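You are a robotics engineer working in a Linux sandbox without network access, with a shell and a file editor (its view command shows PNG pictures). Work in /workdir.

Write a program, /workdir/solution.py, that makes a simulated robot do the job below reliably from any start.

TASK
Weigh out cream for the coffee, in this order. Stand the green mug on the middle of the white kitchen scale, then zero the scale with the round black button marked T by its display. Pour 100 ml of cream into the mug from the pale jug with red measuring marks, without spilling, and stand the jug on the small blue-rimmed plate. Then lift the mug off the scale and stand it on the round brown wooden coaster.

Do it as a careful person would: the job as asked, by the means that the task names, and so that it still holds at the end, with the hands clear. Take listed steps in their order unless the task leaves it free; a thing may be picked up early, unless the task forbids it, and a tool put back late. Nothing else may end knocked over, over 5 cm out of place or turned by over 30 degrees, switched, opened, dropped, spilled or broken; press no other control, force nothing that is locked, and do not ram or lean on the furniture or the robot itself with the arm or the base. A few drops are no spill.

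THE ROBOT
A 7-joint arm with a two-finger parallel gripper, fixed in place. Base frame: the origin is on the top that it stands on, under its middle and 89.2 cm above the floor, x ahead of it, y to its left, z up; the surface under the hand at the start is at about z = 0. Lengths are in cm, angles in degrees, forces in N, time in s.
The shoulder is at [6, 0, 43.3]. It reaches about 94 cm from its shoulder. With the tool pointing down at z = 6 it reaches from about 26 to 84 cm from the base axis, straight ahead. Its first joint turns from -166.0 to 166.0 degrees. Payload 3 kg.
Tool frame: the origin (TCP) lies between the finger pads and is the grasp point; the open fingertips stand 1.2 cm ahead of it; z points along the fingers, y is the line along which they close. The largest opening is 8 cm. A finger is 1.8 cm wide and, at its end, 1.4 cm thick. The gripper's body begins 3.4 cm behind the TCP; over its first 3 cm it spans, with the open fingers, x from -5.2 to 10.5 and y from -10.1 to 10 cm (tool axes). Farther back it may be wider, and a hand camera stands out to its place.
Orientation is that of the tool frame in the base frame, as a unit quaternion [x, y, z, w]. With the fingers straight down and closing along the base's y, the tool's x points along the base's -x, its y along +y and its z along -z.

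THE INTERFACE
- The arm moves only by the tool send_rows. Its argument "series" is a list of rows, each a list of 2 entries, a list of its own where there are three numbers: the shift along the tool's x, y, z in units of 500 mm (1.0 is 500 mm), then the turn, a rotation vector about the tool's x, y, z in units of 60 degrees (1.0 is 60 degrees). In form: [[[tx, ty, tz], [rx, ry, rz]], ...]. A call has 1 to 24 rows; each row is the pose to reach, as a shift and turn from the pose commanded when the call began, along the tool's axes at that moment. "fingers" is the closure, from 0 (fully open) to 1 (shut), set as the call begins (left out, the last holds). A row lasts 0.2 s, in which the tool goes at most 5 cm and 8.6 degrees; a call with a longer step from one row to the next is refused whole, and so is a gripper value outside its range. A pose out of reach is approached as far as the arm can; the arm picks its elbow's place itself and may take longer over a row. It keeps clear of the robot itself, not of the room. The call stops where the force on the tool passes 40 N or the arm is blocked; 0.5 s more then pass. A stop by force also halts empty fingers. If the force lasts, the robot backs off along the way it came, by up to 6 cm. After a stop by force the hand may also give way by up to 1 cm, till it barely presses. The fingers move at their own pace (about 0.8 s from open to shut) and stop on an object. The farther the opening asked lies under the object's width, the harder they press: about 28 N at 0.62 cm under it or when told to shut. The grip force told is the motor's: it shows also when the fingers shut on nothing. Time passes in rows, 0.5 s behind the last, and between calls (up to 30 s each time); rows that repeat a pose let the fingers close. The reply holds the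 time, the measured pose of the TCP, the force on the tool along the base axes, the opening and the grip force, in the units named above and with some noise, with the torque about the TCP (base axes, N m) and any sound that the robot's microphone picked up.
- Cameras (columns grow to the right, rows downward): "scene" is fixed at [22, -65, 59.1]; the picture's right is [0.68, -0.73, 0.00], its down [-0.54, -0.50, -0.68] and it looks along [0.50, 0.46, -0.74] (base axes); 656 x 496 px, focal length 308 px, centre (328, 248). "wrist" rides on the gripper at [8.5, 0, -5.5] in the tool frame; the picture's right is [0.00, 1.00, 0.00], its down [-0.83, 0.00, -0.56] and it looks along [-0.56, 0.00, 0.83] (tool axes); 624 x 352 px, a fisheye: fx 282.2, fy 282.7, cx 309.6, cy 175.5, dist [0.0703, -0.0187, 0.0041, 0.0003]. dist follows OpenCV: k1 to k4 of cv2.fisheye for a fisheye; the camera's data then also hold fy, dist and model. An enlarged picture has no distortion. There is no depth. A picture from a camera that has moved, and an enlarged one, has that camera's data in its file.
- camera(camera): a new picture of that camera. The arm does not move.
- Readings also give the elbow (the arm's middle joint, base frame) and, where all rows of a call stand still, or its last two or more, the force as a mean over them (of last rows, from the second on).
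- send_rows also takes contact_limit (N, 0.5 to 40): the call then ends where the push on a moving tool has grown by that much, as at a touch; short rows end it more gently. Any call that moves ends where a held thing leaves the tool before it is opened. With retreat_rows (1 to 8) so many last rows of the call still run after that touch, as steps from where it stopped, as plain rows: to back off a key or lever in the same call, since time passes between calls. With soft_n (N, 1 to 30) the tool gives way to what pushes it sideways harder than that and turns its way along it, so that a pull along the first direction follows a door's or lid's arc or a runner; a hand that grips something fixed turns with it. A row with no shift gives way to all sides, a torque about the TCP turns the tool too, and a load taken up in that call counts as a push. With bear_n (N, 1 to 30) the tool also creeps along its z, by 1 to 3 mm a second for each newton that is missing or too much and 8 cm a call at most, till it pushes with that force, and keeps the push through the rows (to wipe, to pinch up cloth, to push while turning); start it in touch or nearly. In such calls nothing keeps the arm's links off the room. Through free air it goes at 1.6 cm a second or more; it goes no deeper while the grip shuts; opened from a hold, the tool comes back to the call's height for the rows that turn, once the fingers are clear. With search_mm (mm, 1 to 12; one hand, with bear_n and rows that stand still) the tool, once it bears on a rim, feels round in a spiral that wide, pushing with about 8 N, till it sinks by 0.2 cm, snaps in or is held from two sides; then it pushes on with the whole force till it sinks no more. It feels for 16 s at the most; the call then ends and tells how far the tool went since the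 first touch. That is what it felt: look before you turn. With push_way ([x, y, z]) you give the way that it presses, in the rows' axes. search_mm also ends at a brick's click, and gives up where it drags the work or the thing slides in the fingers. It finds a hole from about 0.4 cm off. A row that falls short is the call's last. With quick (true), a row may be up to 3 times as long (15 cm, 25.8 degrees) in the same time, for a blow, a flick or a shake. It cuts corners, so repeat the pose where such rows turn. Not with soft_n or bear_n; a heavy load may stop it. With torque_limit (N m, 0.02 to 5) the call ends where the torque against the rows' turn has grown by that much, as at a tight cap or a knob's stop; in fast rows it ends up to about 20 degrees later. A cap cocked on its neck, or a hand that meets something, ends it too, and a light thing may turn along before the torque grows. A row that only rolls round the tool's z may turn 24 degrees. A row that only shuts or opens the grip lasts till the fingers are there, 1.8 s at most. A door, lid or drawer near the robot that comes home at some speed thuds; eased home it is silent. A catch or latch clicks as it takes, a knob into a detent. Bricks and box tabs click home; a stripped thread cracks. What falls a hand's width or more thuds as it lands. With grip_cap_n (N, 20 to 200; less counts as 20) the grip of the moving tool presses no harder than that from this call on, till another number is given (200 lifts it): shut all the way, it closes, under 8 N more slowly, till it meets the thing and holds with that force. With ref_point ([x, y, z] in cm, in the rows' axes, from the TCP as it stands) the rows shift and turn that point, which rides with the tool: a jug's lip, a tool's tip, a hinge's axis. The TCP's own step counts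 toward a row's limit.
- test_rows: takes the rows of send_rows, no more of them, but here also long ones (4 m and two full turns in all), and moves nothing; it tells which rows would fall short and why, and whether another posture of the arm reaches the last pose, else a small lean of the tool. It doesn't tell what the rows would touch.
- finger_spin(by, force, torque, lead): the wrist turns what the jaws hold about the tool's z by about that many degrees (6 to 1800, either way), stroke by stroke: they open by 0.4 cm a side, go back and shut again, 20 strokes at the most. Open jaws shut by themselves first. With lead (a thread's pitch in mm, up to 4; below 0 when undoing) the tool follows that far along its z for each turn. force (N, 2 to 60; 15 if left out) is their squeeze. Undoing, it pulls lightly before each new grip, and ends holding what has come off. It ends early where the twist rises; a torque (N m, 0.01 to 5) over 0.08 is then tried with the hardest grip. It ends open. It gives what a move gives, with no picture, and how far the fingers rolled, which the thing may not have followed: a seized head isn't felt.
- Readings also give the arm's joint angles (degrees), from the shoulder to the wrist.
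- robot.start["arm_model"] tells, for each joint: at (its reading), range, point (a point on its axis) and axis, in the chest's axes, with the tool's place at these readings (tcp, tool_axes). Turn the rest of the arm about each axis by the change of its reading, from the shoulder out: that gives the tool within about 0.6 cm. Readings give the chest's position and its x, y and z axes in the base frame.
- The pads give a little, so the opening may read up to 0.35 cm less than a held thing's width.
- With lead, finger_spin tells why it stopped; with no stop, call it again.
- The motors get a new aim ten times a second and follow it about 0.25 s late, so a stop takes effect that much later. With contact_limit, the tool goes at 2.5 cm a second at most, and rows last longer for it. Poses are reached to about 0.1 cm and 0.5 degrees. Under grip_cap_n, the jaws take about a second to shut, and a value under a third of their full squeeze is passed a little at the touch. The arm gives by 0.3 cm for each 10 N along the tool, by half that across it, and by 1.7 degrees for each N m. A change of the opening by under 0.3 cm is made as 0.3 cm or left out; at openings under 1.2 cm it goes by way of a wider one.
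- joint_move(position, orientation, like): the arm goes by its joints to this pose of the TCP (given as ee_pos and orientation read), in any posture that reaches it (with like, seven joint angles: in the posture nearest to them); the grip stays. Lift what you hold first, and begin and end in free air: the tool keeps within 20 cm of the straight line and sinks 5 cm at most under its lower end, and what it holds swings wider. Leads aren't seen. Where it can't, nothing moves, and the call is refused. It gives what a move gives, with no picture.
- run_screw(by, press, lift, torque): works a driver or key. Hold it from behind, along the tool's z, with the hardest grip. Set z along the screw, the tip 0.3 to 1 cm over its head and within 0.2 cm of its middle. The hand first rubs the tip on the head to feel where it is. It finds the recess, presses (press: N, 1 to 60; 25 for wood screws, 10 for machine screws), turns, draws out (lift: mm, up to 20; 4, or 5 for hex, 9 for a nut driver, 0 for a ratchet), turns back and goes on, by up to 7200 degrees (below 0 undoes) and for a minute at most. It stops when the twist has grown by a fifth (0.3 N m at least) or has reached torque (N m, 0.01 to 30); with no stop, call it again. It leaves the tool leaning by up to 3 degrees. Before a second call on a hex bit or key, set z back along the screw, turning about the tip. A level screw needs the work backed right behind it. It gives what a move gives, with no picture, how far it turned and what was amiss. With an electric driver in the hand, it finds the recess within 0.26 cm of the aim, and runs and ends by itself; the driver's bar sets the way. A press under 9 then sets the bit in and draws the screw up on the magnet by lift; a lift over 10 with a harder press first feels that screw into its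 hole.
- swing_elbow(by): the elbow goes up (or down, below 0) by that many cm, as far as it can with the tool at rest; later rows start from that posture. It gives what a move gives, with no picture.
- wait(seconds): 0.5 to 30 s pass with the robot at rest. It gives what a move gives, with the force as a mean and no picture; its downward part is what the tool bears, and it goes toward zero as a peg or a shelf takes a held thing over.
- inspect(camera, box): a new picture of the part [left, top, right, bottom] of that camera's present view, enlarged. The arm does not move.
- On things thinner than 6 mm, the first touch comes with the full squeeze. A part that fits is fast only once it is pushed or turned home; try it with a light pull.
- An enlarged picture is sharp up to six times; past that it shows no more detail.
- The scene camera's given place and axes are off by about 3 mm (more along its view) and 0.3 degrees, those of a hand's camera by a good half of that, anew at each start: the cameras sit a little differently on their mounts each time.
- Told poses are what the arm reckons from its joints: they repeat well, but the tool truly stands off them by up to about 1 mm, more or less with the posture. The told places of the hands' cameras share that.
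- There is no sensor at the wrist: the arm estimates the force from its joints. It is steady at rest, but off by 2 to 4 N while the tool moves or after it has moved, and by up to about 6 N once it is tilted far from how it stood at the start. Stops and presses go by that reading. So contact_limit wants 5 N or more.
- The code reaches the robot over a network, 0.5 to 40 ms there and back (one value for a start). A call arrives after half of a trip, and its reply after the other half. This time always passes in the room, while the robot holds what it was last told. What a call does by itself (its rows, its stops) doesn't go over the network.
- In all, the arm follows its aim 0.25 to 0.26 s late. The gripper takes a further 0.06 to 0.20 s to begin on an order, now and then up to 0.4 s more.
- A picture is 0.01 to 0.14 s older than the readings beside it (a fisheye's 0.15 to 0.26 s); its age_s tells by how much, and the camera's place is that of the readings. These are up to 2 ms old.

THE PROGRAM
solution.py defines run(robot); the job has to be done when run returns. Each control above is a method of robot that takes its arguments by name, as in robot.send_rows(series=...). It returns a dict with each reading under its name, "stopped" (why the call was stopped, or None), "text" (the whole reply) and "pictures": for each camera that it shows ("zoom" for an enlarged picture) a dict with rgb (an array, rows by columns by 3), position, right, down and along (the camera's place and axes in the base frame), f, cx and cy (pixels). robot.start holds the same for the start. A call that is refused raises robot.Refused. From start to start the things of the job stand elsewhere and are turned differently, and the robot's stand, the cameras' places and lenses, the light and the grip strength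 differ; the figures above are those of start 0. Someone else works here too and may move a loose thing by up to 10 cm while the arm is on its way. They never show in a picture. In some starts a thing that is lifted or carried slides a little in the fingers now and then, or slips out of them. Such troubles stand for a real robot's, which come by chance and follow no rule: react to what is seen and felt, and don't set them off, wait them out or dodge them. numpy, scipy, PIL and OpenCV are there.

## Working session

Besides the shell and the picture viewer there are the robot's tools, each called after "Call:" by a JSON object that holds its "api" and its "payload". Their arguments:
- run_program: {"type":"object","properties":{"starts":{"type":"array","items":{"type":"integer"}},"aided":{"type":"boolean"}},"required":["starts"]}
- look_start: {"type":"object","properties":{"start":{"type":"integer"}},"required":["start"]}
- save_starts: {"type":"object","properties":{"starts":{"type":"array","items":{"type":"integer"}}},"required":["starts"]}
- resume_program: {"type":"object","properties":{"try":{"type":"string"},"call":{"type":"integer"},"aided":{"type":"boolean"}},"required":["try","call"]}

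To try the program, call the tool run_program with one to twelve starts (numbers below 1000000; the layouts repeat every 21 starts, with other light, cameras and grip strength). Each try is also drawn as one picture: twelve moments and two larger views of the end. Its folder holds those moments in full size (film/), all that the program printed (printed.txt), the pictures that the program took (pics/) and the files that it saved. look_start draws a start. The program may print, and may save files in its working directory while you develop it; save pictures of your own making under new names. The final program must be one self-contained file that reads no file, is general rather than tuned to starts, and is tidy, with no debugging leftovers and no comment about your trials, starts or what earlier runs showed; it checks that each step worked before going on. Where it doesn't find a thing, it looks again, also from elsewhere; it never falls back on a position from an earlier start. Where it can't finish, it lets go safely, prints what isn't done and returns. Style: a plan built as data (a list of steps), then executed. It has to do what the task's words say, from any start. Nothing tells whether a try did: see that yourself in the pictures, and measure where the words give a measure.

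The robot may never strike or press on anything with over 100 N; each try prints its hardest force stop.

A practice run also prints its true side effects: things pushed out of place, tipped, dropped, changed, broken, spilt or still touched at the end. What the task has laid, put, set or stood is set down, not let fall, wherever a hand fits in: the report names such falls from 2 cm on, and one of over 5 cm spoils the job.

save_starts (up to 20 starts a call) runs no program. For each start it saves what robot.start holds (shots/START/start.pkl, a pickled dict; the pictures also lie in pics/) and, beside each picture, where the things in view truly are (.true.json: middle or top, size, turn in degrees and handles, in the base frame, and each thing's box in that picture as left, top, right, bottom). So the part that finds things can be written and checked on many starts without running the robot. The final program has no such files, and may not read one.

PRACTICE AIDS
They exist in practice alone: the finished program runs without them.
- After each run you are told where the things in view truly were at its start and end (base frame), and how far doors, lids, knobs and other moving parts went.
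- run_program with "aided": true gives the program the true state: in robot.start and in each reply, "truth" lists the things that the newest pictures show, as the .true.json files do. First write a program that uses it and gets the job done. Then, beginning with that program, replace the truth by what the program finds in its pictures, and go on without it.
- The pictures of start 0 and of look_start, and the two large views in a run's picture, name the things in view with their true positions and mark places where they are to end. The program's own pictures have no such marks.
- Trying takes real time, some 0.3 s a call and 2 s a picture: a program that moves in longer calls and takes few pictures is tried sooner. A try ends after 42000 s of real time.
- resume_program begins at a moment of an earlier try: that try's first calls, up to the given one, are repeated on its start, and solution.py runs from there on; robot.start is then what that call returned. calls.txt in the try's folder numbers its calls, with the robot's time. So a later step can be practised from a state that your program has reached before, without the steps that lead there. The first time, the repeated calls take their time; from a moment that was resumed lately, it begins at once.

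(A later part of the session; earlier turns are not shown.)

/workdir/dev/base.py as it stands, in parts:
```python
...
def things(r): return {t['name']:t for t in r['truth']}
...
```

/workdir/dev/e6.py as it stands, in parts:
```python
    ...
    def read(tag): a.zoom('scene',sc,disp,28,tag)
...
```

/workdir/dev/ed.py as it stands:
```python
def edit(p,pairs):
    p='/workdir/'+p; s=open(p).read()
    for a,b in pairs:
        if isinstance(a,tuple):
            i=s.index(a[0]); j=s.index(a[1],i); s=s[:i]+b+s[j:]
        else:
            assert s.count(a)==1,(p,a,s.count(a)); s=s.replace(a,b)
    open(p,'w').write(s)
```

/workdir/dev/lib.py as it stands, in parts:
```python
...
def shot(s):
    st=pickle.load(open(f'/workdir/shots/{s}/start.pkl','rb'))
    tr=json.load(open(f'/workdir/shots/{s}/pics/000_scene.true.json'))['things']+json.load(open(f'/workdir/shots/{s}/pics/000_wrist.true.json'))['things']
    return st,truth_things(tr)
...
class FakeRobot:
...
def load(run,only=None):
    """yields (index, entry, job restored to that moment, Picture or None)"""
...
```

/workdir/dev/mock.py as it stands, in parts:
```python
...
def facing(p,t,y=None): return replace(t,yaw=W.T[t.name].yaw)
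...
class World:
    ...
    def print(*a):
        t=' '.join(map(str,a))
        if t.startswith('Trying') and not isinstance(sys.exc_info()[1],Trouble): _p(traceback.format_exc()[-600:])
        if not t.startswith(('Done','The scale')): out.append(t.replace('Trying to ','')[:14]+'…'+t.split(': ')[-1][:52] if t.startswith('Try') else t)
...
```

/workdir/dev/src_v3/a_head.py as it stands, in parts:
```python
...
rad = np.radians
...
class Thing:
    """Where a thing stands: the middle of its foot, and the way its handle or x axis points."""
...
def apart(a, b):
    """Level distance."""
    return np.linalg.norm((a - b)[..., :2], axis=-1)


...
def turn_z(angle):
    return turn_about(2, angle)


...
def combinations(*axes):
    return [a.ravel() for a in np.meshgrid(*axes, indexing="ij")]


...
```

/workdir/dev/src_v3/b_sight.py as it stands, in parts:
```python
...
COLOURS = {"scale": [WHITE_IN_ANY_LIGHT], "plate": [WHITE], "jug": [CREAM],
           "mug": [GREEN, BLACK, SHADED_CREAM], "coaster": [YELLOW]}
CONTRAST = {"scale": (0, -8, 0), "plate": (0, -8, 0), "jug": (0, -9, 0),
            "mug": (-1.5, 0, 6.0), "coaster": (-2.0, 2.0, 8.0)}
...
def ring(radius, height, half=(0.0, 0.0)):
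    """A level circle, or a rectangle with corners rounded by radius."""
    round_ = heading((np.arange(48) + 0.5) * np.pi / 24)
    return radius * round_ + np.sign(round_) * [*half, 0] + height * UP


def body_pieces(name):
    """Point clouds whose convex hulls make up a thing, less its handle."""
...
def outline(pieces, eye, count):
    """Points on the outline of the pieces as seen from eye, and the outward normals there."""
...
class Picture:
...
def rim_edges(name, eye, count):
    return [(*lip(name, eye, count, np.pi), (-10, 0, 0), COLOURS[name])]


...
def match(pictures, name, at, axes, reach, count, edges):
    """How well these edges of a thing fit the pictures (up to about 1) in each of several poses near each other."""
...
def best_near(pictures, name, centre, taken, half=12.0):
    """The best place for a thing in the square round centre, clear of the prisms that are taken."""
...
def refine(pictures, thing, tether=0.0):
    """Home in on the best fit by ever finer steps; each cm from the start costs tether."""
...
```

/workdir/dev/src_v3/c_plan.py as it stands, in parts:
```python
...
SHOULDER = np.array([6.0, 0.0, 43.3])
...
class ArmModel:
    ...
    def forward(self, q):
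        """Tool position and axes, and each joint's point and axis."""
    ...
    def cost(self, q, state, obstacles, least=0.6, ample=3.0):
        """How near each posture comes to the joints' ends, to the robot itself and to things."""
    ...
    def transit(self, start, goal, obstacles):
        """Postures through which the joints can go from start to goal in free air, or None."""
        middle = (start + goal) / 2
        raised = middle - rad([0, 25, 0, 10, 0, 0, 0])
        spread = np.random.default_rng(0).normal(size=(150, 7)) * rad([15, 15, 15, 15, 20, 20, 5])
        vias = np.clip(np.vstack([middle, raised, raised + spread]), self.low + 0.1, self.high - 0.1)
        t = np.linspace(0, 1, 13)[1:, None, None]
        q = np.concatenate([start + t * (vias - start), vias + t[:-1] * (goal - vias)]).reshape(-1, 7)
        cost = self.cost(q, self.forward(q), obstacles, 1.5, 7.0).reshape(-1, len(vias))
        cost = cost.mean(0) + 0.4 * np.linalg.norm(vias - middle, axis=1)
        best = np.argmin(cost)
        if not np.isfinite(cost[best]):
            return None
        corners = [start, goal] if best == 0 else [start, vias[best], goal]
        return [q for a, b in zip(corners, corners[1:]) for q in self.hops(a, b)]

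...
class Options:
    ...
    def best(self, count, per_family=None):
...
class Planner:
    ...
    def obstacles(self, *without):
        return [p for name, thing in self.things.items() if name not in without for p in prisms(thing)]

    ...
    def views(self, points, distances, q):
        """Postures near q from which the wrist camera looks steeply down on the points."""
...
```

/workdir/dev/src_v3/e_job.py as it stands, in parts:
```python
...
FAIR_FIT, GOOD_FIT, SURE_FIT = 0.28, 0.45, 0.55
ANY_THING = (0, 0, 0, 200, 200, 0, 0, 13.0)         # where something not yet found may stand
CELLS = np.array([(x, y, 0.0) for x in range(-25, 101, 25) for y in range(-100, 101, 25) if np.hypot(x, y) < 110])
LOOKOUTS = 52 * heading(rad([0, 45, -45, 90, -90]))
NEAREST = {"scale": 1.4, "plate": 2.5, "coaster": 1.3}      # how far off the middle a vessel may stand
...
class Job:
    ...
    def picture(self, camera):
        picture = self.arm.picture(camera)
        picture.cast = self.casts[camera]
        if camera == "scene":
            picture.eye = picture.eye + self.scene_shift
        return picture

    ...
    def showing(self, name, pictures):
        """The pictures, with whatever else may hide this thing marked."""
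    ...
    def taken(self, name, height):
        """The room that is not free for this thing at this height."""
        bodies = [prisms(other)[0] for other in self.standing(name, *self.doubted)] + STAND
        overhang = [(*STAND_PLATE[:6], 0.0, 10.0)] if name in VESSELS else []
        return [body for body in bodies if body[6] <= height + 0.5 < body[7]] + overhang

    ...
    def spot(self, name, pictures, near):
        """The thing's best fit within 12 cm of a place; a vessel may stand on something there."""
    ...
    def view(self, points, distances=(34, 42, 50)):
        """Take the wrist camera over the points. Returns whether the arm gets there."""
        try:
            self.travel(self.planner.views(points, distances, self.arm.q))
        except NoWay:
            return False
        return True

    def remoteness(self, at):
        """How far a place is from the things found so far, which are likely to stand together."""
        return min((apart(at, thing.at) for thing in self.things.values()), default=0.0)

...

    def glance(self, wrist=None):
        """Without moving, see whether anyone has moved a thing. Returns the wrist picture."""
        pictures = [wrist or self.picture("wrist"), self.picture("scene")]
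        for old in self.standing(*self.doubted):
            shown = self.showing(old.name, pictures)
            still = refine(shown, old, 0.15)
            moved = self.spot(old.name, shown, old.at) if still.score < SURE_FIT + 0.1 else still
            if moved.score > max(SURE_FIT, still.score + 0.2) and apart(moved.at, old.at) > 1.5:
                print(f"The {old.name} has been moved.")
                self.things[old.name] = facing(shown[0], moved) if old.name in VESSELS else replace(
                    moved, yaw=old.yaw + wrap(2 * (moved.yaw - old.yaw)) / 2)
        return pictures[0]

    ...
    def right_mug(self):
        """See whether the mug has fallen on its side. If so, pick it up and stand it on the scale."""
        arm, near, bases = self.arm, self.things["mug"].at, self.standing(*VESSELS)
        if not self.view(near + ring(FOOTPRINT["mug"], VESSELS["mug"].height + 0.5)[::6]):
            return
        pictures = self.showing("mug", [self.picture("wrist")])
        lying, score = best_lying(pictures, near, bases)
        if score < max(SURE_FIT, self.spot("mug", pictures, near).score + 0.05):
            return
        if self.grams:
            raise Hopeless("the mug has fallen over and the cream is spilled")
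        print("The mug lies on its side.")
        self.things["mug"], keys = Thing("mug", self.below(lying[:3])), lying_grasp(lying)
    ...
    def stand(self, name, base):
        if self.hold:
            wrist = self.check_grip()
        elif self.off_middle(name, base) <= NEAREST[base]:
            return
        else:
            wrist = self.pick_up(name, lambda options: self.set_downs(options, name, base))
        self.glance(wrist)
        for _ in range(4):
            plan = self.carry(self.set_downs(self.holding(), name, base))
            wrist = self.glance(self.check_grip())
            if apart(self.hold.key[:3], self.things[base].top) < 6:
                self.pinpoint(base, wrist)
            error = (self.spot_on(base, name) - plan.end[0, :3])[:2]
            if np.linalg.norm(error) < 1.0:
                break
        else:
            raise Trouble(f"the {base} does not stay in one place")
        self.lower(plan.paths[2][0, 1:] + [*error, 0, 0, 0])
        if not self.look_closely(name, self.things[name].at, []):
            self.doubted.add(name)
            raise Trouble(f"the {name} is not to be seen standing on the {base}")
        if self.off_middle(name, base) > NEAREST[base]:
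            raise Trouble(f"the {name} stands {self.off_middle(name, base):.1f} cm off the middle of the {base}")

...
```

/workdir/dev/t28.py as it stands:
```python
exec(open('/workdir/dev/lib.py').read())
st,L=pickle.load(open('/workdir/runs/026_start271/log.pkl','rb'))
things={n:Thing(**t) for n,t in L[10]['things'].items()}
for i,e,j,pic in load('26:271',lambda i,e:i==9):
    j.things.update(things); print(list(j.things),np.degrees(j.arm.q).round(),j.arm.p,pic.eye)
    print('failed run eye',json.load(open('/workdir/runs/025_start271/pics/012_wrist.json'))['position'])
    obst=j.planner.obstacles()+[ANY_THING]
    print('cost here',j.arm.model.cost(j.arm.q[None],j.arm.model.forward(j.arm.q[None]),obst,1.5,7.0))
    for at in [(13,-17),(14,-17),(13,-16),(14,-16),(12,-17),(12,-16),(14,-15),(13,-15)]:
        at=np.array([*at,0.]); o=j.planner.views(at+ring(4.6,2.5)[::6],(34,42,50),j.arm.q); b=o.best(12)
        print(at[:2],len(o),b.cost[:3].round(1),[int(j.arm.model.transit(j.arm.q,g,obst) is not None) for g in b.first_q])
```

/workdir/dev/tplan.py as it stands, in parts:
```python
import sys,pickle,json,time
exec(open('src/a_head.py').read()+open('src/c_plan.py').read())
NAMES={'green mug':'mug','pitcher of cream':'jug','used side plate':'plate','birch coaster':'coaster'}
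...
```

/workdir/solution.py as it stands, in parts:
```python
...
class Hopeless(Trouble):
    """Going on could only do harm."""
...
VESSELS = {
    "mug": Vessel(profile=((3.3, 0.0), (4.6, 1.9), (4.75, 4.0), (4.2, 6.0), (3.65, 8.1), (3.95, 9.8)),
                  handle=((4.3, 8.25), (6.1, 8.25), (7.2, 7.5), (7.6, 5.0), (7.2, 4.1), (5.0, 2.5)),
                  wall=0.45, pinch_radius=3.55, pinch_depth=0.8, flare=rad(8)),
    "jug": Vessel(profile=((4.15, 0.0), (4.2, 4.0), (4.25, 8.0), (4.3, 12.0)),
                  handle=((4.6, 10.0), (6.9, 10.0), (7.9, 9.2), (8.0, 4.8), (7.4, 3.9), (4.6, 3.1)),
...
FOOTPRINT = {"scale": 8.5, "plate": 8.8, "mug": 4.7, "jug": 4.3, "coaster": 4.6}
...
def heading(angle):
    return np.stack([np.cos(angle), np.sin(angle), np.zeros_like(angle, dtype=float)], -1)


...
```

```bash
cd /workdir && cat > dev/gb.py <<'E'
# true and best false scores of each thing in the first scene picture alone, for saved starts and logged runs
exec(open('/workdir/dev/lib.py').read())
def data():
    for f in sorted(glob.glob('/tmp/g/*.pkl')):
        P,T=pickle.load(open(f,'rb')); seq=[]
        for v in P: p=Picture.__new__(Picture); vars(p).update(v); seq.append(p)
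        yield os.path.basename(f)[:-4],seq,{n:Thing(**t) for n,t in T.items()}
if __name__=='__main__':
  for tag,seq,T in data():
    out=[]
    for p in (seq[3],seq[1],seq[2]):
        at=T['jug'].at; x,y=combinations(*[np.arange(-1,1.1,1.)]*2); A=np.round(at)+np.stack([x,y,0*x],1); ax=turn_z(0*x)
        out.append('%5.2f %5.2f %5.2f %5.2f'%(match([p],'jug',A,ax,1.0,32,outer_edges).max(),match([p],'jug',A,ax,1.0,32,rim_edges).max(),match([p],'jug',A,ax,.6,32,rim_edges).max(),refine([p],Thing('jug',at)).score))
    print('%-7s'%tag,' | '.join(out))
E
OPENBLAS_NUM_THREADS=1 python3 dev/gb.py
```

```text
14_1     0.34  0.29  0.20  0.31 |  0.72  0.63  0.48  0.66 |  0.74  0.76  0.54  0.65
14_10    0.56  0.41  0.34  0.49 |  0.36  0.67  0.67  0.59 |  0.56  0.74  0.67  0.57
14_13    0.71  0.81  0.78  0.68 |  0.44  0.81  0.76  0.59 |  0.65  0.00  0.00  0.37
14_19    0.70  0.67  0.66  0.68 |  0.85  0.71  0.55  0.71 |  0.76  0.56  0.44  0.67
14_2     0.54  0.15  0.56  0.54 |  0.51  0.80  0.74  0.65 |  0.52  0.60  0.34  0.53
14_20    0.46  0.00  0.00  0.49 |  0.31 -0.10 -0.15  0.40 |  0.39  0.62  0.68  0.64
14_4     0.58  0.69  0.70  0.53 |  0.00  0.00  0.00  0.05 |  0.66  0.00  0.00  0.56
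14_5     0.80  0.79  0.74  0.71 |  0.42  0.57  0.60  0.67 |  0.57  0.75  0.76  0.65
14_6     0.64  0.83  0.72  0.62 |  0.57  0.80  0.55  0.64 |  0.84  0.80  0.61  0.74
14_7     0.60  0.00  0.00  0.57 |  0.82  0.80  0.61  0.70 |  0.81  0.73  0.73  0.73
14_8     0.51  0.83  0.70  0.60 |  0.72  0.77  0.71  0.68 |  0.58  0.00  0.22  0.59
14_9     0.00  0.00  0.00  0.00 |  0.27 -0.11 -0.05  0.34 |  0.69  0.61  0.64  0.72
18_44    0.44  0.82  0.75  0.65 |  0.29  0.87  0.80  0.64 |  0.52  0.81  0.80  0.66
18_48    0.72  0.44  0.06  0.59 |  0.56  0.00  0.00  0.44 |  0.00  0.00  0.00  0.10
18_49    0.66  0.00  0.00  0.54 |  0.81  0.71  0.70  0.68 |  0.77  0.85  0.85  0.68
18_52    0.35  0.82  0.81  0.61 |  0.52  0.43  0.52  0.50 |  0.48  0.00  0.00  0.44
18_53    0.00  0.00  0.00  0.00 |  0.38  0.72  0.74  0.61 |  0.35  0.36  0.26  0.58
18_54    0.00  0.00  0.00  0.00 |  0.78  0.66  0.47  0.72 |  0.75  0.54  0.49  0.67
18_55    0.54  0.71  0.66  0.65 |  0.63  0.52  0.53  0.54 |  0.51  0.76  0.74  0.58
18_56    0.78  0.77  0.78  0.73 |  0.69  0.84  0.83  0.72 |  0.72  0.86  0.85  0.72
18_57    0.42  0.00  0.00  0.28 |  0.40  0.75  0.68  0.60 |  0.54  0.39  0.42  0.55
18_58    0.55  0.64  0.52  0.57 |  0.00  0.00  0.00  0.00 |  0.51  0.13  0.50  0.61
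18_59    0.43  0.81  0.73  0.57 |  0.46  0.62  0.49  0.56 |  0.58  0.80  0.44  0.61
18_60    0.72  0.65  0.40  0.73 |  0.51  0.09  0.16  0.52 |  0.67  0.00  0.00  0.58
22_210   0.81  0.73  0.47  0.76 |  0.60  0.78  0.76  0.72 |  0.67  0.50  0.39  0.58
22_232   0.72  0.64  0.59  0.73 |  0.72  0.76  0.60  0.68 |  0.75  0.81  0.79  0.68
22_233   0.76  0.79  0.76  0.69 |  0.39  0.46  0.60  0.62 |  0.56  0.76  0.59  0.65
22_236   0.29  0.65  0.47  0.48 |  0.75  0.83  0.80  0.66 |  0.64  0.24  0.51  0.57
22_238   0.49  0.73  0.67  0.69 |  0.82  0.81  0.74  0.74 |  0.83  0.84  0.75  0.73
22_239   0.66  0.71  0.58  0.71 |  0.79  0.70  0.70  0.67 |  0.61  0.00  0.00  0.52
22_240   0.46  0.07  0.22  0.53 |  0.32  0.73  0.77  0.60 |  0.47  0.70  0.64  0.50
22_242   0.25  0.62  0.60  0.53 |  0.62  0.00  0.00  0.47 |  0.36  0.49  0.32  0.64
23_231   0.66  0.25  0.36  0.73 |  0.83  0.67  0.69  0.69 |  0.60  0.49  0.47  0.62
23_235   0.77  0.60  0.35  0.73 |  0.59  0.78  0.60  0.60 |  0.60  0.58  0.46  0.59
23_237   0.57  0.29  0.33  0.73 |  0.82  0.72  0.43  0.68 |  0.72  0.71  0.63  0.65
23_241   0.42  0.71  0.69  0.60 |  0.44  0.64  0.53  0.53 |  0.49  0.00  0.00  0.41
23_243   0.37  0.80  0.69  0.61 |  0.64  0.81  0.81  0.69 |  0.75  0.40  0.29  0.63
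23_244   0.67  0.78  0.75  0.63 |  0.59  0.43  0.63  0.60 |  0.69  0.58  0.63  0.68
23_246   0.65  0.64  0.40  0.71 |  0.82  0.81  0.59  0.68 |  0.73  0.68  0.68  0.72
23_247   0.71  0.64  0.58  0.70 |  0.00  0.00  0.00  0.00 |  0.37  0.00  0.00  0.36
26_271   0.44  0.80  0.58  0.67 |  0.81  0.85  0.77  0.66 |  0.70  0.79  0.65  0.68
26_275   0.30  0.86  0.81  0.72 |  0.46  0.61  0.62  0.53 |  0.54  0.69  0.52  0.57
```

```bash
cd /workdir && cat > dev/gb2.py <<'E'
__name__='x'; exec(open('/workdir/dev/gb.py').read())
from collections import defaultdict
_ms=match_standing
def both_edges(name,eye,count): return [(*outline(body_pieces(name),eye,count),CONTRAST[name],COLOURS[name])]+rim_edges(name,eye,count)
def ms1(pictures,name,at,yaw,reach,count):
    if name=='jug' and reach>=1 and at[0,2]<1: return match(pictures,name,at,turn_z(yaw),reach,count,both_edges)
    return _ms(pictures,name,at,yaw,reach,count)
names=sys.argv[1].split(','); part=int(sys.argv[2]); R=defaultdict(list)
st=shot(0)[0]
for ii,(tag,seq,T) in enumerate(data()):
    if ii%2!=part: continue
    for n in names:
        k=dict(scale=2,plate=4,mug=5,coaster=6,jug=7)[n]
        j=Job(FakeRobot(st)); j.things.update({m:T[m] for m in ('scale','plate','mug','coaster')[:list(dict(scale=2,plate=4,mug=5,coaster=6,jug=7)).index(n)]})
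        for sub,P in (('all',seq[:k]),('scene',seq[3:4])):
            P=j.showing(n,P)
            for v in (('old','new') if n=='jug' else ('old',)):
                match_standing=ms1 if v=='new' else _ms
                fits=[best_near(P,n,c,j.taken(n,0)) for c in CELLS]; fits=[f for f in fits if apart(f.at,SHOULDER)<95]
                pen=lambda f:0.008*max(j.remoteness(f.at)-30,0)
                fits.sort(key=lambda f:pen(f)-f.score); top=fits[:8]; fine=[refine(P,f) for f in top]
                for w,F in (('coarse',[(f.score-pen(f),f) for f in fits]),('fine',[(f.score-pen(f),f) for f in fine]),('mean',[((f.score+g.score)/2-pen(f),f) for f,g in zip(fine,top)])):
                    t=max([s for s,f in F if apart(f.at,T[n].at)<8],default=-1); x=max([s for s,f in F if apart(f.at,T[n].at)>=8],default=-1)
                    R[n,sub,v,w].append((round(t,2),round(x,2),tag))
pickle.dump(dict(R),open('/tmp/gb%d.pkl'%part,'wb'))
E
cat > dev/gb3.py <<'E'
import pickle,numpy as np
A,B=[pickle.load(open('/tmp/gb%d.pkl'%i,'rb')) for i in (0,1)]
for k in A:
    v=A[k]+B[k]; a=np.array([x[:2] for x in v]); v.sort(key=lambda x:x[0]-x[1])
    print('%-28s'%' '.join(k),'first %d/%d'%((a[:,0]>a[:,1]).sum(),len(a)),'true>.38 %d'%(a[:,0]>.38).sum(),'true p10 %.2f med %.2f false med %.2f p90 %.2f |'%(np.percentile(a[:,0],10),np.median(a[:,0]),np.median(a[:,1]),np.percentile(a[:,1],90)),' '.join('%s(%.2f,%.2f)'%(x[2],x[0],x[1]) for x in v[:4]))
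E
export OPENBLAS_NUM_THREADS=1; (timeout 560 python3 dev/gb2.py jug 0 & timeout 560 python3 dev/gb2.py jug 1; wait); python3 dev/gb3.py
```

```text
jug all old coarse           first 40/42 true>.38 39 true p10 0.41 med 0.61 false med 0.29 p90 0.44 | 23_241(0.40,0.64) 23_243(0.57,0.69) 22_242(0.31,0.23) 14_10(0.38,0.30)
jug all old fine             first 41/42 true>.38 40 true p10 0.42 med 0.56 false med 0.21 p90 0.43 | 23_241(0.42,0.53) 23_243(0.61,0.58) 22_233(0.56,0.45) 14_10(0.42,0.21)
jug all old mean             first 40/42 true>.38 40 true p10 0.43 med 0.60 false med 0.23 p90 0.40 | 23_241(0.41,0.58) 23_243(0.59,0.64) 26_275(0.53,0.37) 14_8(0.58,0.40)
jug all new coarse           first 40/42 true>.38 37 true p10 0.36 med 0.62 false med 0.29 p90 0.40 | 18_53(0.26,0.29) 22_242(0.30,0.30) 14_20(0.42,0.40) 14_10(0.36,0.30)
jug all new fine             first 40/42 true>.38 40 true p10 0.42 med 0.56 false med 0.27 p90 0.45 | 23_241(0.42,0.53) 23_243(0.61,0.62) 18_60(0.67,0.64) 18_53(0.38,0.33)
jug all new mean             first 42/42 true>.38 39 true p10 0.42 med 0.58 false med 0.26 p90 0.40 | 18_53(0.32,0.29) 23_241(0.44,0.39) 23_243(0.63,0.54) 22_242(0.34,0.24)
jug scene old coarse         first 27/42 true>.38 32 true p10 0.29 med 0.56 false med 0.48 p90 0.56 | 18_53(-1.00,0.54) 18_54(-1.00,0.39) 14_9(-1.00,0.37) 22_242(0.24,0.54)
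jug scene old fine           first 36/42 true>.38 36 true p10 0.31 med 0.61 false med 0.34 p90 0.50 | 14_9(-1.00,0.39) 18_53(-1.00,0.33) 18_54(-1.00,0.22) 22_236(0.36,0.51)
jug scene old mean           first 34/42 true>.38 35 true p10 0.33 med 0.56 false med 0.41 p90 0.49 | 18_53(-1.00,0.41) 14_9(-1.00,0.37) 18_54(-1.00,0.27) 22_236(0.33,0.53)
jug scene new coarse         first 31/42 true>.38 35 true p10 0.33 med 0.57 false med 0.48 p90 0.57 | 18_53(-1.00,0.54) 14_9(-1.00,0.49) 22_240(-1.00,0.48) 18_54(-1.00,0.39)
jug scene new fine           first 35/42 true>.38 36 true p10 0.28 med 0.61 false med 0.38 p90 0.51 | 14_9(-1.00,0.50) 18_53(-1.00,0.33) 22_240(-1.00,0.32) 18_54(-1.00,0.22)
jug scene new mean           first 34/42 true>.38 36 true p10 0.31 med 0.62 false med 0.42 p90 0.53 | 14_9(-1.00,0.44) 18_53(-1.00,0.41) 22_240(-1.00,0.39) 18_54(-1.00,0.27)
```

```bash
cd /workdir && cat > dev/t29.py <<'E'
# how often does transit find a way between postures that the arm has been in?
exec(open('/workdir/dev/lib.py').read())
def corners(m,start,goal,obstacles,mode):
    middle=(start+goal)/2; raised=middle-rad([0,25,0,10,0,0,0])
    spread=np.random.default_rng(0).normal(size=(150,7))*rad([15,15,15,15,20,20,5])
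    V=[middle,raised,raised+spread]
    if mode:
        free=np.array([middle[0],*rad(mode),middle[6]]); V+=[free+1.5*spread[:100]]
    vias=np.clip(np.vstack(V),m.low+.1,m.high-.1); t=np.linspace(0,1,13)[1:,None,None]
    q=np.concatenate([start+t*(vias-start),vias+t[:-1]*(goal-vias)]).reshape(-1,7)
    return np.isfinite(m.cost(q,m.forward(q),obstacles,1.5,7.0).reshape(-1,len(vias)).mean(0)).any()
modes=[None,(0,0,110,0,70),(-10,0,120,0,70),(0,0,90,0,90)]
rng=np.random.default_rng(1); tot=np.zeros(len(modes)); N=0; bad=[]
for run in ['026_start271','026_start275','023_start231','018_start54','018_start58','014_start19','014_start4','014_start6','014_start13','018_start59']:
    st,L=pickle.load(open(f'/workdir/runs/{run}/log.pkl','rb')); j=Job(FakeRobot(st)); m=j.arm.model
    j.things.update(shot(int(run[9:])%21)[1]); obst=j.planner.obstacles()+[ANY_THING]
    Q=[]
    for t in j.things.values():
        o=j.planner.views(t.at+ring(4.6,2.5)[::6],(34,42,50),j.arm.q).best(40); Q+=list(o.first_q[rng.permutation(len(o))[:8]])
    Q=np.array(Q); ok=np.isfinite(m.cost(Q,m.forward(Q),obst,1.5,7.)); r=[]
    for a,b in rng.integers(0,ok.sum(),(60,2)):
        r.append([corners(m,Q[ok][a],Q[ok][b],obst,md) for md in modes])
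        if not any(r[-1]): bad.append((np.degrees(Q[ok][a]).round(),np.degrees(Q[ok][b]).round()))
    print(run,'valid %.2f'%ok.mean(),np.mean(r,0).round(2))
for a,b in bad[:12]: print(a,b)
E
OPENBLAS_NUM_THREADS=1 timeout 570 python3 dev/t29.py
```

```text
026_start271 valid 1.00 [0.97 1.   1.   1.  ]
026_start275 valid 1.00 [1. 1. 1. 1.]
023_start231 valid 1.00 [1. 1. 1. 1.]
018_start54 valid 1.00 [1. 1. 1. 1.]
018_start58 valid 1.00 [0.98 1.   1.   1.  ]
014_start19 valid 1.00 [1. 1. 1. 1.]
014_start4 valid 1.00 [1. 1. 1. 1.]
014_start6 valid 1.00 [1. 1. 1. 1.]
014_start13 valid 1.00 [1. 1. 1. 1.]
018_start59 valid 1.00 [0.98 1.   1.   1.  ]
```

```bash
cd /workdir && export OPENBLAS_NUM_THREADS=1; (timeout 570 python3 dev/gb2.py plate,mug,coaster 0 & timeout 570 python3 dev/gb2.py plate,mug,coaster 1; wait); python3 dev/gb3.py
```

```text
plate all old coarse         first 42/42 true>.38 40 true p10 0.65 med 0.81 false med 0.24 p90 0.31 | 18_56(0.31,0.28) 22_210(0.38,0.33) 22_233(0.64,0.25) 14_9(0.59,0.17)
plate all old fine           first 42/42 true>.38 40 true p10 0.50 med 0.71 false med 0.10 p90 0.19 | 18_56(0.24,0.15) 14_7(0.38,0.14) 22_233(0.46,0.09) 22_210(0.51,0.13)
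plate all old mean           first 42/42 true>.38 41 true p10 0.59 med 0.75 false med 0.17 p90 0.24 | 18_56(0.28,0.21) 22_210(0.44,0.23) 22_233(0.55,0.17) 14_7(0.59,0.16)
plate scene old coarse       first 42/42 true>.38 42 true p10 0.69 med 0.78 false med 0.35 p90 0.52 | 14_2(0.61,0.48) 22_210(0.45,0.32) 18_56(0.47,0.32) 14_19(0.71,0.52)
plate scene old fine         first 42/42 true>.38 42 true p10 0.67 med 0.79 false med 0.22 p90 0.35 | 18_56(0.45,0.22) 23_244(0.65,0.31) 23_231(0.71,0.33) 14_7(0.82,0.42)
plate scene old mean         first 42/42 true>.38 42 true p10 0.69 med 0.79 false med 0.28 p90 0.42 | 18_56(0.46,0.27) 22_210(0.56,0.27) 23_244(0.69,0.39) 14_19(0.73,0.41)
mug all old coarse           first 42/42 true>.38 42 true p10 0.89 med 0.94 false med 0.04 p90 0.27 | 23_241(0.94,0.40) 22_232(0.95,0.33) 22_238(0.94,0.31) 23_244(0.94,0.29)
mug all old fine             first 42/42 true>.38 42 true p10 0.63 med 0.71 false med 0.05 p90 0.26 | 23_241(0.75,0.43) 22_232(0.68,0.33) 23_235(0.74,0.37) 23_247(0.70,0.30)
mug all old mean             first 42/42 true>.38 42 true p10 0.77 med 0.82 false med 0.06 p90 0.23 | 22_232(0.81,0.33) 23_241(0.85,0.34) 23_247(0.82,0.29) 18_57(0.76,0.15)
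mug scene old coarse         first 32/42 true>.38 32 true p10 -1.00 med 0.78 false med 0.24 p90 0.36 | 18_44(-1.00,0.38) 18_54(-1.00,0.33) 18_49(-1.00,0.28) 18_55(-1.00,0.28)
mug scene old fine           first 32/42 true>.38 32 true p10 -1.00 med 0.65 false med 0.23 p90 0.32 | 18_60(-1.00,0.32) 14_4(-1.00,0.30) 18_55(-1.00,0.29) 18_54(-1.00,0.28)
mug scene old mean           first 32/42 true>.38 32 true p10 -1.00 med 0.73 false med 0.23 p90 0.30 | 18_54(-1.00,0.31) 18_44(-1.00,0.30) 18_55(-1.00,0.29) 18_60(-1.00,0.26)
coaster all old coarse       first 42/42 true>.38 42 true p10 0.79 med 0.84 false med 0.25 p90 0.39 | 23_244(0.85,0.51) 14_9(0.81,0.42) 23_246(0.89,0.48) 14_8(0.80,0.38)
coaster all old fine         first 42/42 true>.38 41 true p10 0.51 med 0.66 false med 0.16 p90 0.31 | 14_7(0.35,0.23) 18_44(0.55,0.42) 18_56(0.45,0.29) 18_57(0.43,0.16)
coaster all old mean         first 42/42 true>.38 42 true p10 0.67 med 0.75 false med 0.18 p90 0.31 | 14_7(0.59,0.31) 14_8(0.71,0.31) 14_9(0.74,0.32) 18_56(0.58,0.15)
coaster scene old coarse     first 33/42 true>.38 33 true p10 -1.00 med 0.78 false med 0.35 p90 0.57 | 18_55(-1.00,0.35) 14_8(-1.00,0.31) 18_60(-1.00,0.31) 18_57(-1.00,0.28)
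coaster scene old fine       first 33/42 true>.38 33 true p10 -1.00 med 0.74 false med 0.33 p90 0.59 | 14_8(-1.00,0.34) 18_44(-1.00,0.29) 18_54(-1.00,0.29) 18_59(-1.00,0.28)
coaster scene old mean       first 33/42 true>.38 33 true p10 -1.00 med 0.76 false med 0.31 p90 0.54 | 14_8(-1.00,0.33) 18_55(-1.00,0.25) 18_57(-1.00,0.24) 18_59(-1.00,0.20)
```

```bash
cd /workdir && cat > /tmp/e.py <<'E'
exec(open('/workdir/dev/ed.py').read())
edit('src/c_plan.py',[
('''        raised = middle - rad([0, 25, 0, 10, 0, 0, 0])
        spread = np.random.default_rng(0).normal(size=(150, 7)) * rad([15, 15, 15, 15, 20, 20, 5])
        vias = np.clip(np.vstack([middle, raised, raised + spread]), self.low + 0.1, self.high - 0.1)
''','''        higher = middle - rad([0, 25, 0, 10, 0, 0, 0])
        upright = np.array([middle[0], *rad([0, 0, 110, 0, 70]), middle[6]])
        spread = np.random.default_rng(0).normal(size=(150, 7)) * rad([15, 15, 15, 15, 20, 20, 5])
        vias = np.vstack([middle, higher, higher + spread, upright + 1.5 * spread[:100]])
        vias = np.clip(vias, self.low + 0.1, self.high - 0.1)
''')])
edit('src/e_job.py',[
('LOOKOUTS = 52 * heading(rad([0, 45, -45, 90, -90]))',
 'LOOKOUTS = np.vstack([38 * heading(rad(np.arange(-100, 101, 50))), 72 * heading(rad(np.arange(-90, 91, 30)))])'),
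(('    def remoteness(self, at):','    def glance(self'),
'''    def view_of(self, name, at):
        height = VESSELS[name].height if name in VESSELS else 2.0
        return self.view(at + ring(FOOTPRINT[name], height + 0.5)[::6])

    def remoteness(self, at):
        """How far a place is from the things found so far, which are likely to stand together."""
        return min((apart(at, thing.at) for thing in self.things.values()), default=0.0)

    def guesses(self, name, pictures):
        """Places within reach where the thing seems to be, likeliest first."""
        def merit(fit):
            return fit.score - 0.008 * max(self.remoteness(fit.at) - 30, 0)

        pictures = self.showing(name, pictures)
        rough = [best_near(pictures, name, cell, self.taken(name, 0)) for cell in CELLS]
        rough = sorted((fit for fit in rough if apart(fit.at, SHOULDER) < 95), key=merit)[-8:]
        fits = [replace(fit, score=(fit.score + refine(pictures, fit).score) / 2) for fit in rough]
        return [fit.at for fit in sorted(fits, key=merit, reverse=True) if merit(fit) > 0.33]

    def look_closely(self, name, at, pictures):
        """Fit the thing in a new picture from close above. Returns whether it is there."""
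        pictures.append(self.picture("wrist"))
        shown = self.showing(name, pictures[-1:])
        fit = self.spot(name, shown, at)
        expected = name in self.things and apart(fit.at, self.things[name].at) < 1.5
        if fit.score < (FAIR_FIT if expected else GOOD_FIT):
            return False
        self.things[name] = facing(shown[0], fit, self.things[name].yaw if expected else None)
        self.doubted.discard(name)
        return True

    def still_there(self, name, pictures):
        at = self.things[name].at
        return self.view_of(name, at) and self.look_closely(name, at, pictures)

    def find(self, name, pictures=None):
        """Find a thing anew: where it was, then where the pictures suggest, then from other places."""
        pictures, tried = pictures or [], []
        if name in self.things:
            if self.still_there(name, pictures):
                return self.things[name]
            pictures.append(self.picture("scene"))
        for lookout in [None, *sorted(LOOKOUTS, key=self.remoteness)]:
            if lookout is not None:
                if not self.view(lookout[None], (55, 48)):
                    continue
                pictures += [self.picture("scene"), self.picture("wrist")]
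            # A thing that hardly shows from one side may be plain from another, so each camera also counts alone.
            newest = {picture.fisheye is None: [picture] for picture in pictures}
            for evidence in [pictures[-8:], *newest.values()]:
                for at in self.guesses(name, evidence):
                    if all(apart(at, old) > 6 for old in tried) and self.view_of(name, at):
                        if self.look_closely(name, at, pictures):
                            return self.things[name]
                        tried.append(at)
                        break
        raise Hopeless(f"the {name} is not to be seen standing anywhere")

'''),
('''        if not self.view(near + ring(FOOTPRINT["mug"], VESSELS["mug"].height + 0.5)[::6]):
''','''        if not self.view_of("mug", near):
'''),
('''        if not self.look_closely(name, self.things[name].at, []):
''','''        if not self.still_there(name, []):
''')])
E
python3 /tmp/e.py && sh dev/build.sh && awk 'length>120{print FILENAME": "FNR}' solution.py; cp dev/solution_024.py solution.py; cat dev/mock.py | head -90; OPENBLAS_NUM_THREADS=1 python3 dev/t28.py
```

```text
1768 lines
"""mock.py layouts [events]: kinematic stand-in for the robot, perception by truth; tests control flow and planning"""
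exec(open('/workdir/dev/lib.py').read())
import traceback
W=None
def refine(pics,t,tether=0):
    T=W.T[t.name]
    return replace(T,at=T.at+[*W.rng.normal(size=2)*.12,0],yaw=T.yaw,score=.75) if apart(T.at,t.at)<2 and abs(T.at[2]-t.at[2])<.5 else replace(t,score=-.5)
def best_near(pics,name,c,taken,half=12):
    T=W.T[name]; ok=np.abs(T.at-c)[:2].max()<=12.5 and prism_distance(T.at+.3*UP,taken)>=FOOTPRINT[name]-1
    return replace(T,at=np.append(T.at[:2],c[2]),score=.75) if ok else Thing(name,c,0,-.3)
def facing(p,t,y=None): return replace(t,yaw=W.T[t.name].yaw)
def best_lying(*a): return None,0
def sag(*a): return W.slid
def read_display(p,s):
    if W.held and W.blind>0 and W.tilt()>rad(40): W.blind-=1; return None
    return round(W.weight()-W.tare)
def colour_cast(*a): return np.zeros(3)
class Pic:
    eye=np.zeros(3); fisheye=None
    def behind(s,*a,**k): return s
Arm.picture=lambda s,c:Pic(); Arm.close_up=lambda s,c,p:Pic()
class World:
    Refused=type('Refused',(Exception,),{})
    def __init__(s,layout,seed,rate):
        s.start,s.T=shot(layout); s.m=ArmModel(s.start); s.q=rad(s.start['joint angles']); s.aim=s.pose(); s.t=0; s.gap=8; s.held=None; s.slid=0; s.tare=0; s.cream=0
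        s.rng=np.random.default_rng(seed); s.rate=rate; s.blind=12 if s.rng.random()<rate/2 else 0; s.moves=int(s.rng.random()<rate*2); s.ev=[]; s.minclear=9
    def pose(s): p,a=s.m.forward(s.q[None])[:2]; return p[0],a[0]
    def weight(s): return (380+s.cream)*(prism_distance(s.T['mug'].at*[1,1,0],prisms(s.T['scale']))<.1 and s.held!='mug')
    def floor(s,at): return max([0]+[s.T[b].top[2] for b in('scale','plate','coaster') if prism_distance(at*[1,1,0],prisms(s.T[b]))<.1])
    def obj(s):
        p,a=s.pose(); A=a@s.rel[1]; return p+a@s.rel[0]-s.slid*A[:,2],A
    def tilt(s): return np.arccos(min(1,s.obj()[1][2,2]))
    def drop(s):
        at,A=s.obj(); s.T[s.held]=Thing(s.held,np.append(at[:2],s.floor(at)),bearing(A[:,0])); fall=at[2]-s.floor(at); s.held=None; s.slid=0; return fall
    def reply(s,stopped=None):
        p,a=s.pose(); s.t+=.5
        if stopped: s.aim=p,a
        return dict(ee_pos=p.tolist(),orientation=Rotation.from_matrix(a).as_quat().tolist(),**{'joint angles':np.degrees(s.q).tolist()},finger_gap=s.gap,time_s=s.t,stopped=stopped)
    def flow(s,dt):
        s.t+=dt
        if s.held=='jug':
            f=max(0,np.degrees(s.tilt())-54-.09*s.cream)**2*dt; s.cream+=f
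            if f>0:
                at,A=s.obj()
                if apart(at+A@[0,0,12],s.T['mug'].at)>4.6: s.ev.append('SPILL')
    def wait(s,seconds): s.flow(seconds); return s.reply()
    def targets(s,series):
        r=np.array(series); return s.aim[0]+50*r[:,0]@s.aim[1].T,s.aim[1]@Rotation.from_rotvec(60*r[:,1],degrees=True).as_matrix()
    def test_rows(s,series): return {}
    def mover(s):
        if not s.moves or s.rng.random()>.04: return
        n=s.rng.choice(list(s.T))
        if n==s.held or any(apart(s.T[v].at,s.T[n].at)<6 for v in VESSELS if v!=n) or (s.held and s.tilt()>.5) or s.pose()[0][2]<15: return
        at=s.T[n].at+s.rng.uniform(3,10)*heading(s.rng.uniform(0,7)); at[2]=s.floor(at) if n in VESSELS else 0
        obs=[p for m,t in s.T.items() if m!=n and not(at[2]>0 and m not in VESSELS) for p in prisms(t)]+[(*STAND_PLATE[:6],0,10)]
        if prism_distance(at,obs)>FOOTPRINT[n]+(6 if n=='scale' else 2) and np.hypot(*at[:2])<80: s.T[n]=replace(s.T[n],at=at); s.moves-=1; s.ev.append('move %s @%.0f'%(n,s.t))
    def joint_move(s,position,orientation,like):
        assert not s.held; s.q=rad(like); s.aim=s.pose(); s.t+=3; s.mover(); s.mover(); return s.reply()
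    def send_rows(s,series,fingers=None,contact_limit=None):
        assert 1<=len(series)<=24; r=np.array([[[0]*3]*2]+series); d=np.diff(r,axis=0)
        assert np.linalg.norm(d[:,0],axis=1).max()*50<=5 and np.linalg.norm(d[:,1],axis=1).max()*60<=8.6,'step'
        s.mover(); p,a=s.pose()
        if fingers==AJAR:
            if s.held:
                n=s.held; f=s.drop()
                if f>.3: s.ev.append('LET FALL %s %.1f'%(n,f))
            s.gap=2.4
        if fingers==SHUT:
            s.gap=0
            for n,v in VESSELS.items():
                t=s.T[n]
                if abs(apart(p,t.at)-v.pinch_radius)<1.2 and p[2]-t.at[2]<v.height+.5: s.held=n; s.gap=.6; s.rel=((t.at-p)@a,a.T@turn_z(t.yaw))
        P,A=s.targets(series); event=s.rng.integers(len(P)) if s.held and s.rng.random()<s.rate*.12 and s.tilt()<.1 else -1
        for i,(p,a) in enumerate(zip(P,A)):
            old=s.q; z0=s.pose()[0][2]; q,miss,st=s.m.reach(s.q[None],p[None],a[None],6); s.q=q[0]; s.flow(.2)
            if miss[0]>1: s.ev.append('short')
            if s.held:
                at,B=s.obj()
                if at[2]<s.floor(at)-.05 and p[2]<z0-.01: s.q=old; return s.reply('touch')
                if i==event and at[2]>s.floor(at)+2.3:
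                    if s.rng.random()<.5 and s.slid<1: s.slid+=s.rng.uniform(.5,2.2); s.ev.append('slide %s %.1f @%.0f'%(s.held,s.slid,s.t))
                    else: s.ev.append('slip %s @%.0f'%(s.held,s.t)); s.drop(); s.gap=0; return s.reply('left the tool')
            elif s.gap==0 and np.linalg.norm(p+1.2*a[:,2]-s.T['scale'].point(BUTTON-[0,0,.2]))<.7 and p[2]<3.2: s.tare=s.weight(); return s.reply('touch')
        s.aim=P[-1],A[-1]; return s.reply()
_p=print
rate=float(sys.argv[2]) if len(sys.argv)>2 else 0
for a in sys.argv[1].split(','):
    L=int(a); W=World(L%21,L,rate); out=[]; t0=time.time()
    def print(*a):
        t=' '.join(map(str,a))
['scale', 'plate', 'mug'] [ 31. -80.  -0. 157.   0. 113.   1.] [15.45  5.78 51.48] [ 9.01  2.09 58.37]
failed run eye [9.11, 2.09, 58.36]
cost here [0.]
[ 13. -17.] 81 [2.  2.  2.1] [1, 1, 1, 1, 1, 1, 1, 1, 1, 1, 1, 1]
[ 14. -17.] 85 [2. 2. 2.] [1, 1, 1, 1, 1, 1, 1, 1, 1, 1, 1, 1]
[ 13. -16.] 71 [2.  2.1 2.2] [1, 1, 1, 1, 1, 1, 1, 1, 1, 1, 1, 1]
[ 14. -16.] 71 [2.1 2.1 2.1] [1, 1, 1, 1, 1, 1, 1, 1, 1, 1, 1, 1]
[ 12. -17.] 80 [2.  2.  2.3] [1, 1, 1, 1, 1, 1, 1, 1, 1, 1, 1, 1]
[ 12. -16.] 67 [2.  2.1 2.3] [1, 1, 1, 1, 1, 1, 1, 1, 1, 1, 1, 1]
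[ 14. -15.] 61 [2.1 2.2 2.3] [1, 1, 1, 1, 1, 1, 1, 1, 1, 1, 1, 1]
[ 13. -15.] 58 [2.1 2.3 2.5] [1, 1, 1, 1, 1, 1, 1, 1, 1, 1, 1, 1]
```

```bash
cd /workdir && cat > /tmp/e.py <<'E'
exec(open('/workdir/dev/ed.py').read())
edit('src/e_job.py',[
('''                if not self.view(lookout[None], (55, 48)):
''','''                if self.remoteness(lookout) > 55 or not self.view(lookout[None], (55, 48)):
''')])
E
python3 /tmp/e.py && OPENBLAS_NUM_THREADS=1 timeout 400 python3 dev/mock.py 0,2,19,25,40,61 0.5 2>&1 | tail; sh dev/build.sh hooks surv
```

```text
0 OK  100 g, sim 166 cpu 9 [] []
2 OK  100 g, sim 179 cpu 14 [] []
19 OK  100 g, sim 179 cpu 11 ['slide jug 0.7 @128'] []
25 OK  98 g, sim 187 cpu 10 ['move jug @3', 'slide jug 1.6 @139'] []
40 OK  100 g, sim 179 cpu 10 [] []
61 OK  100 g, sim 180 cpu 9 [] []
1865 lines
```

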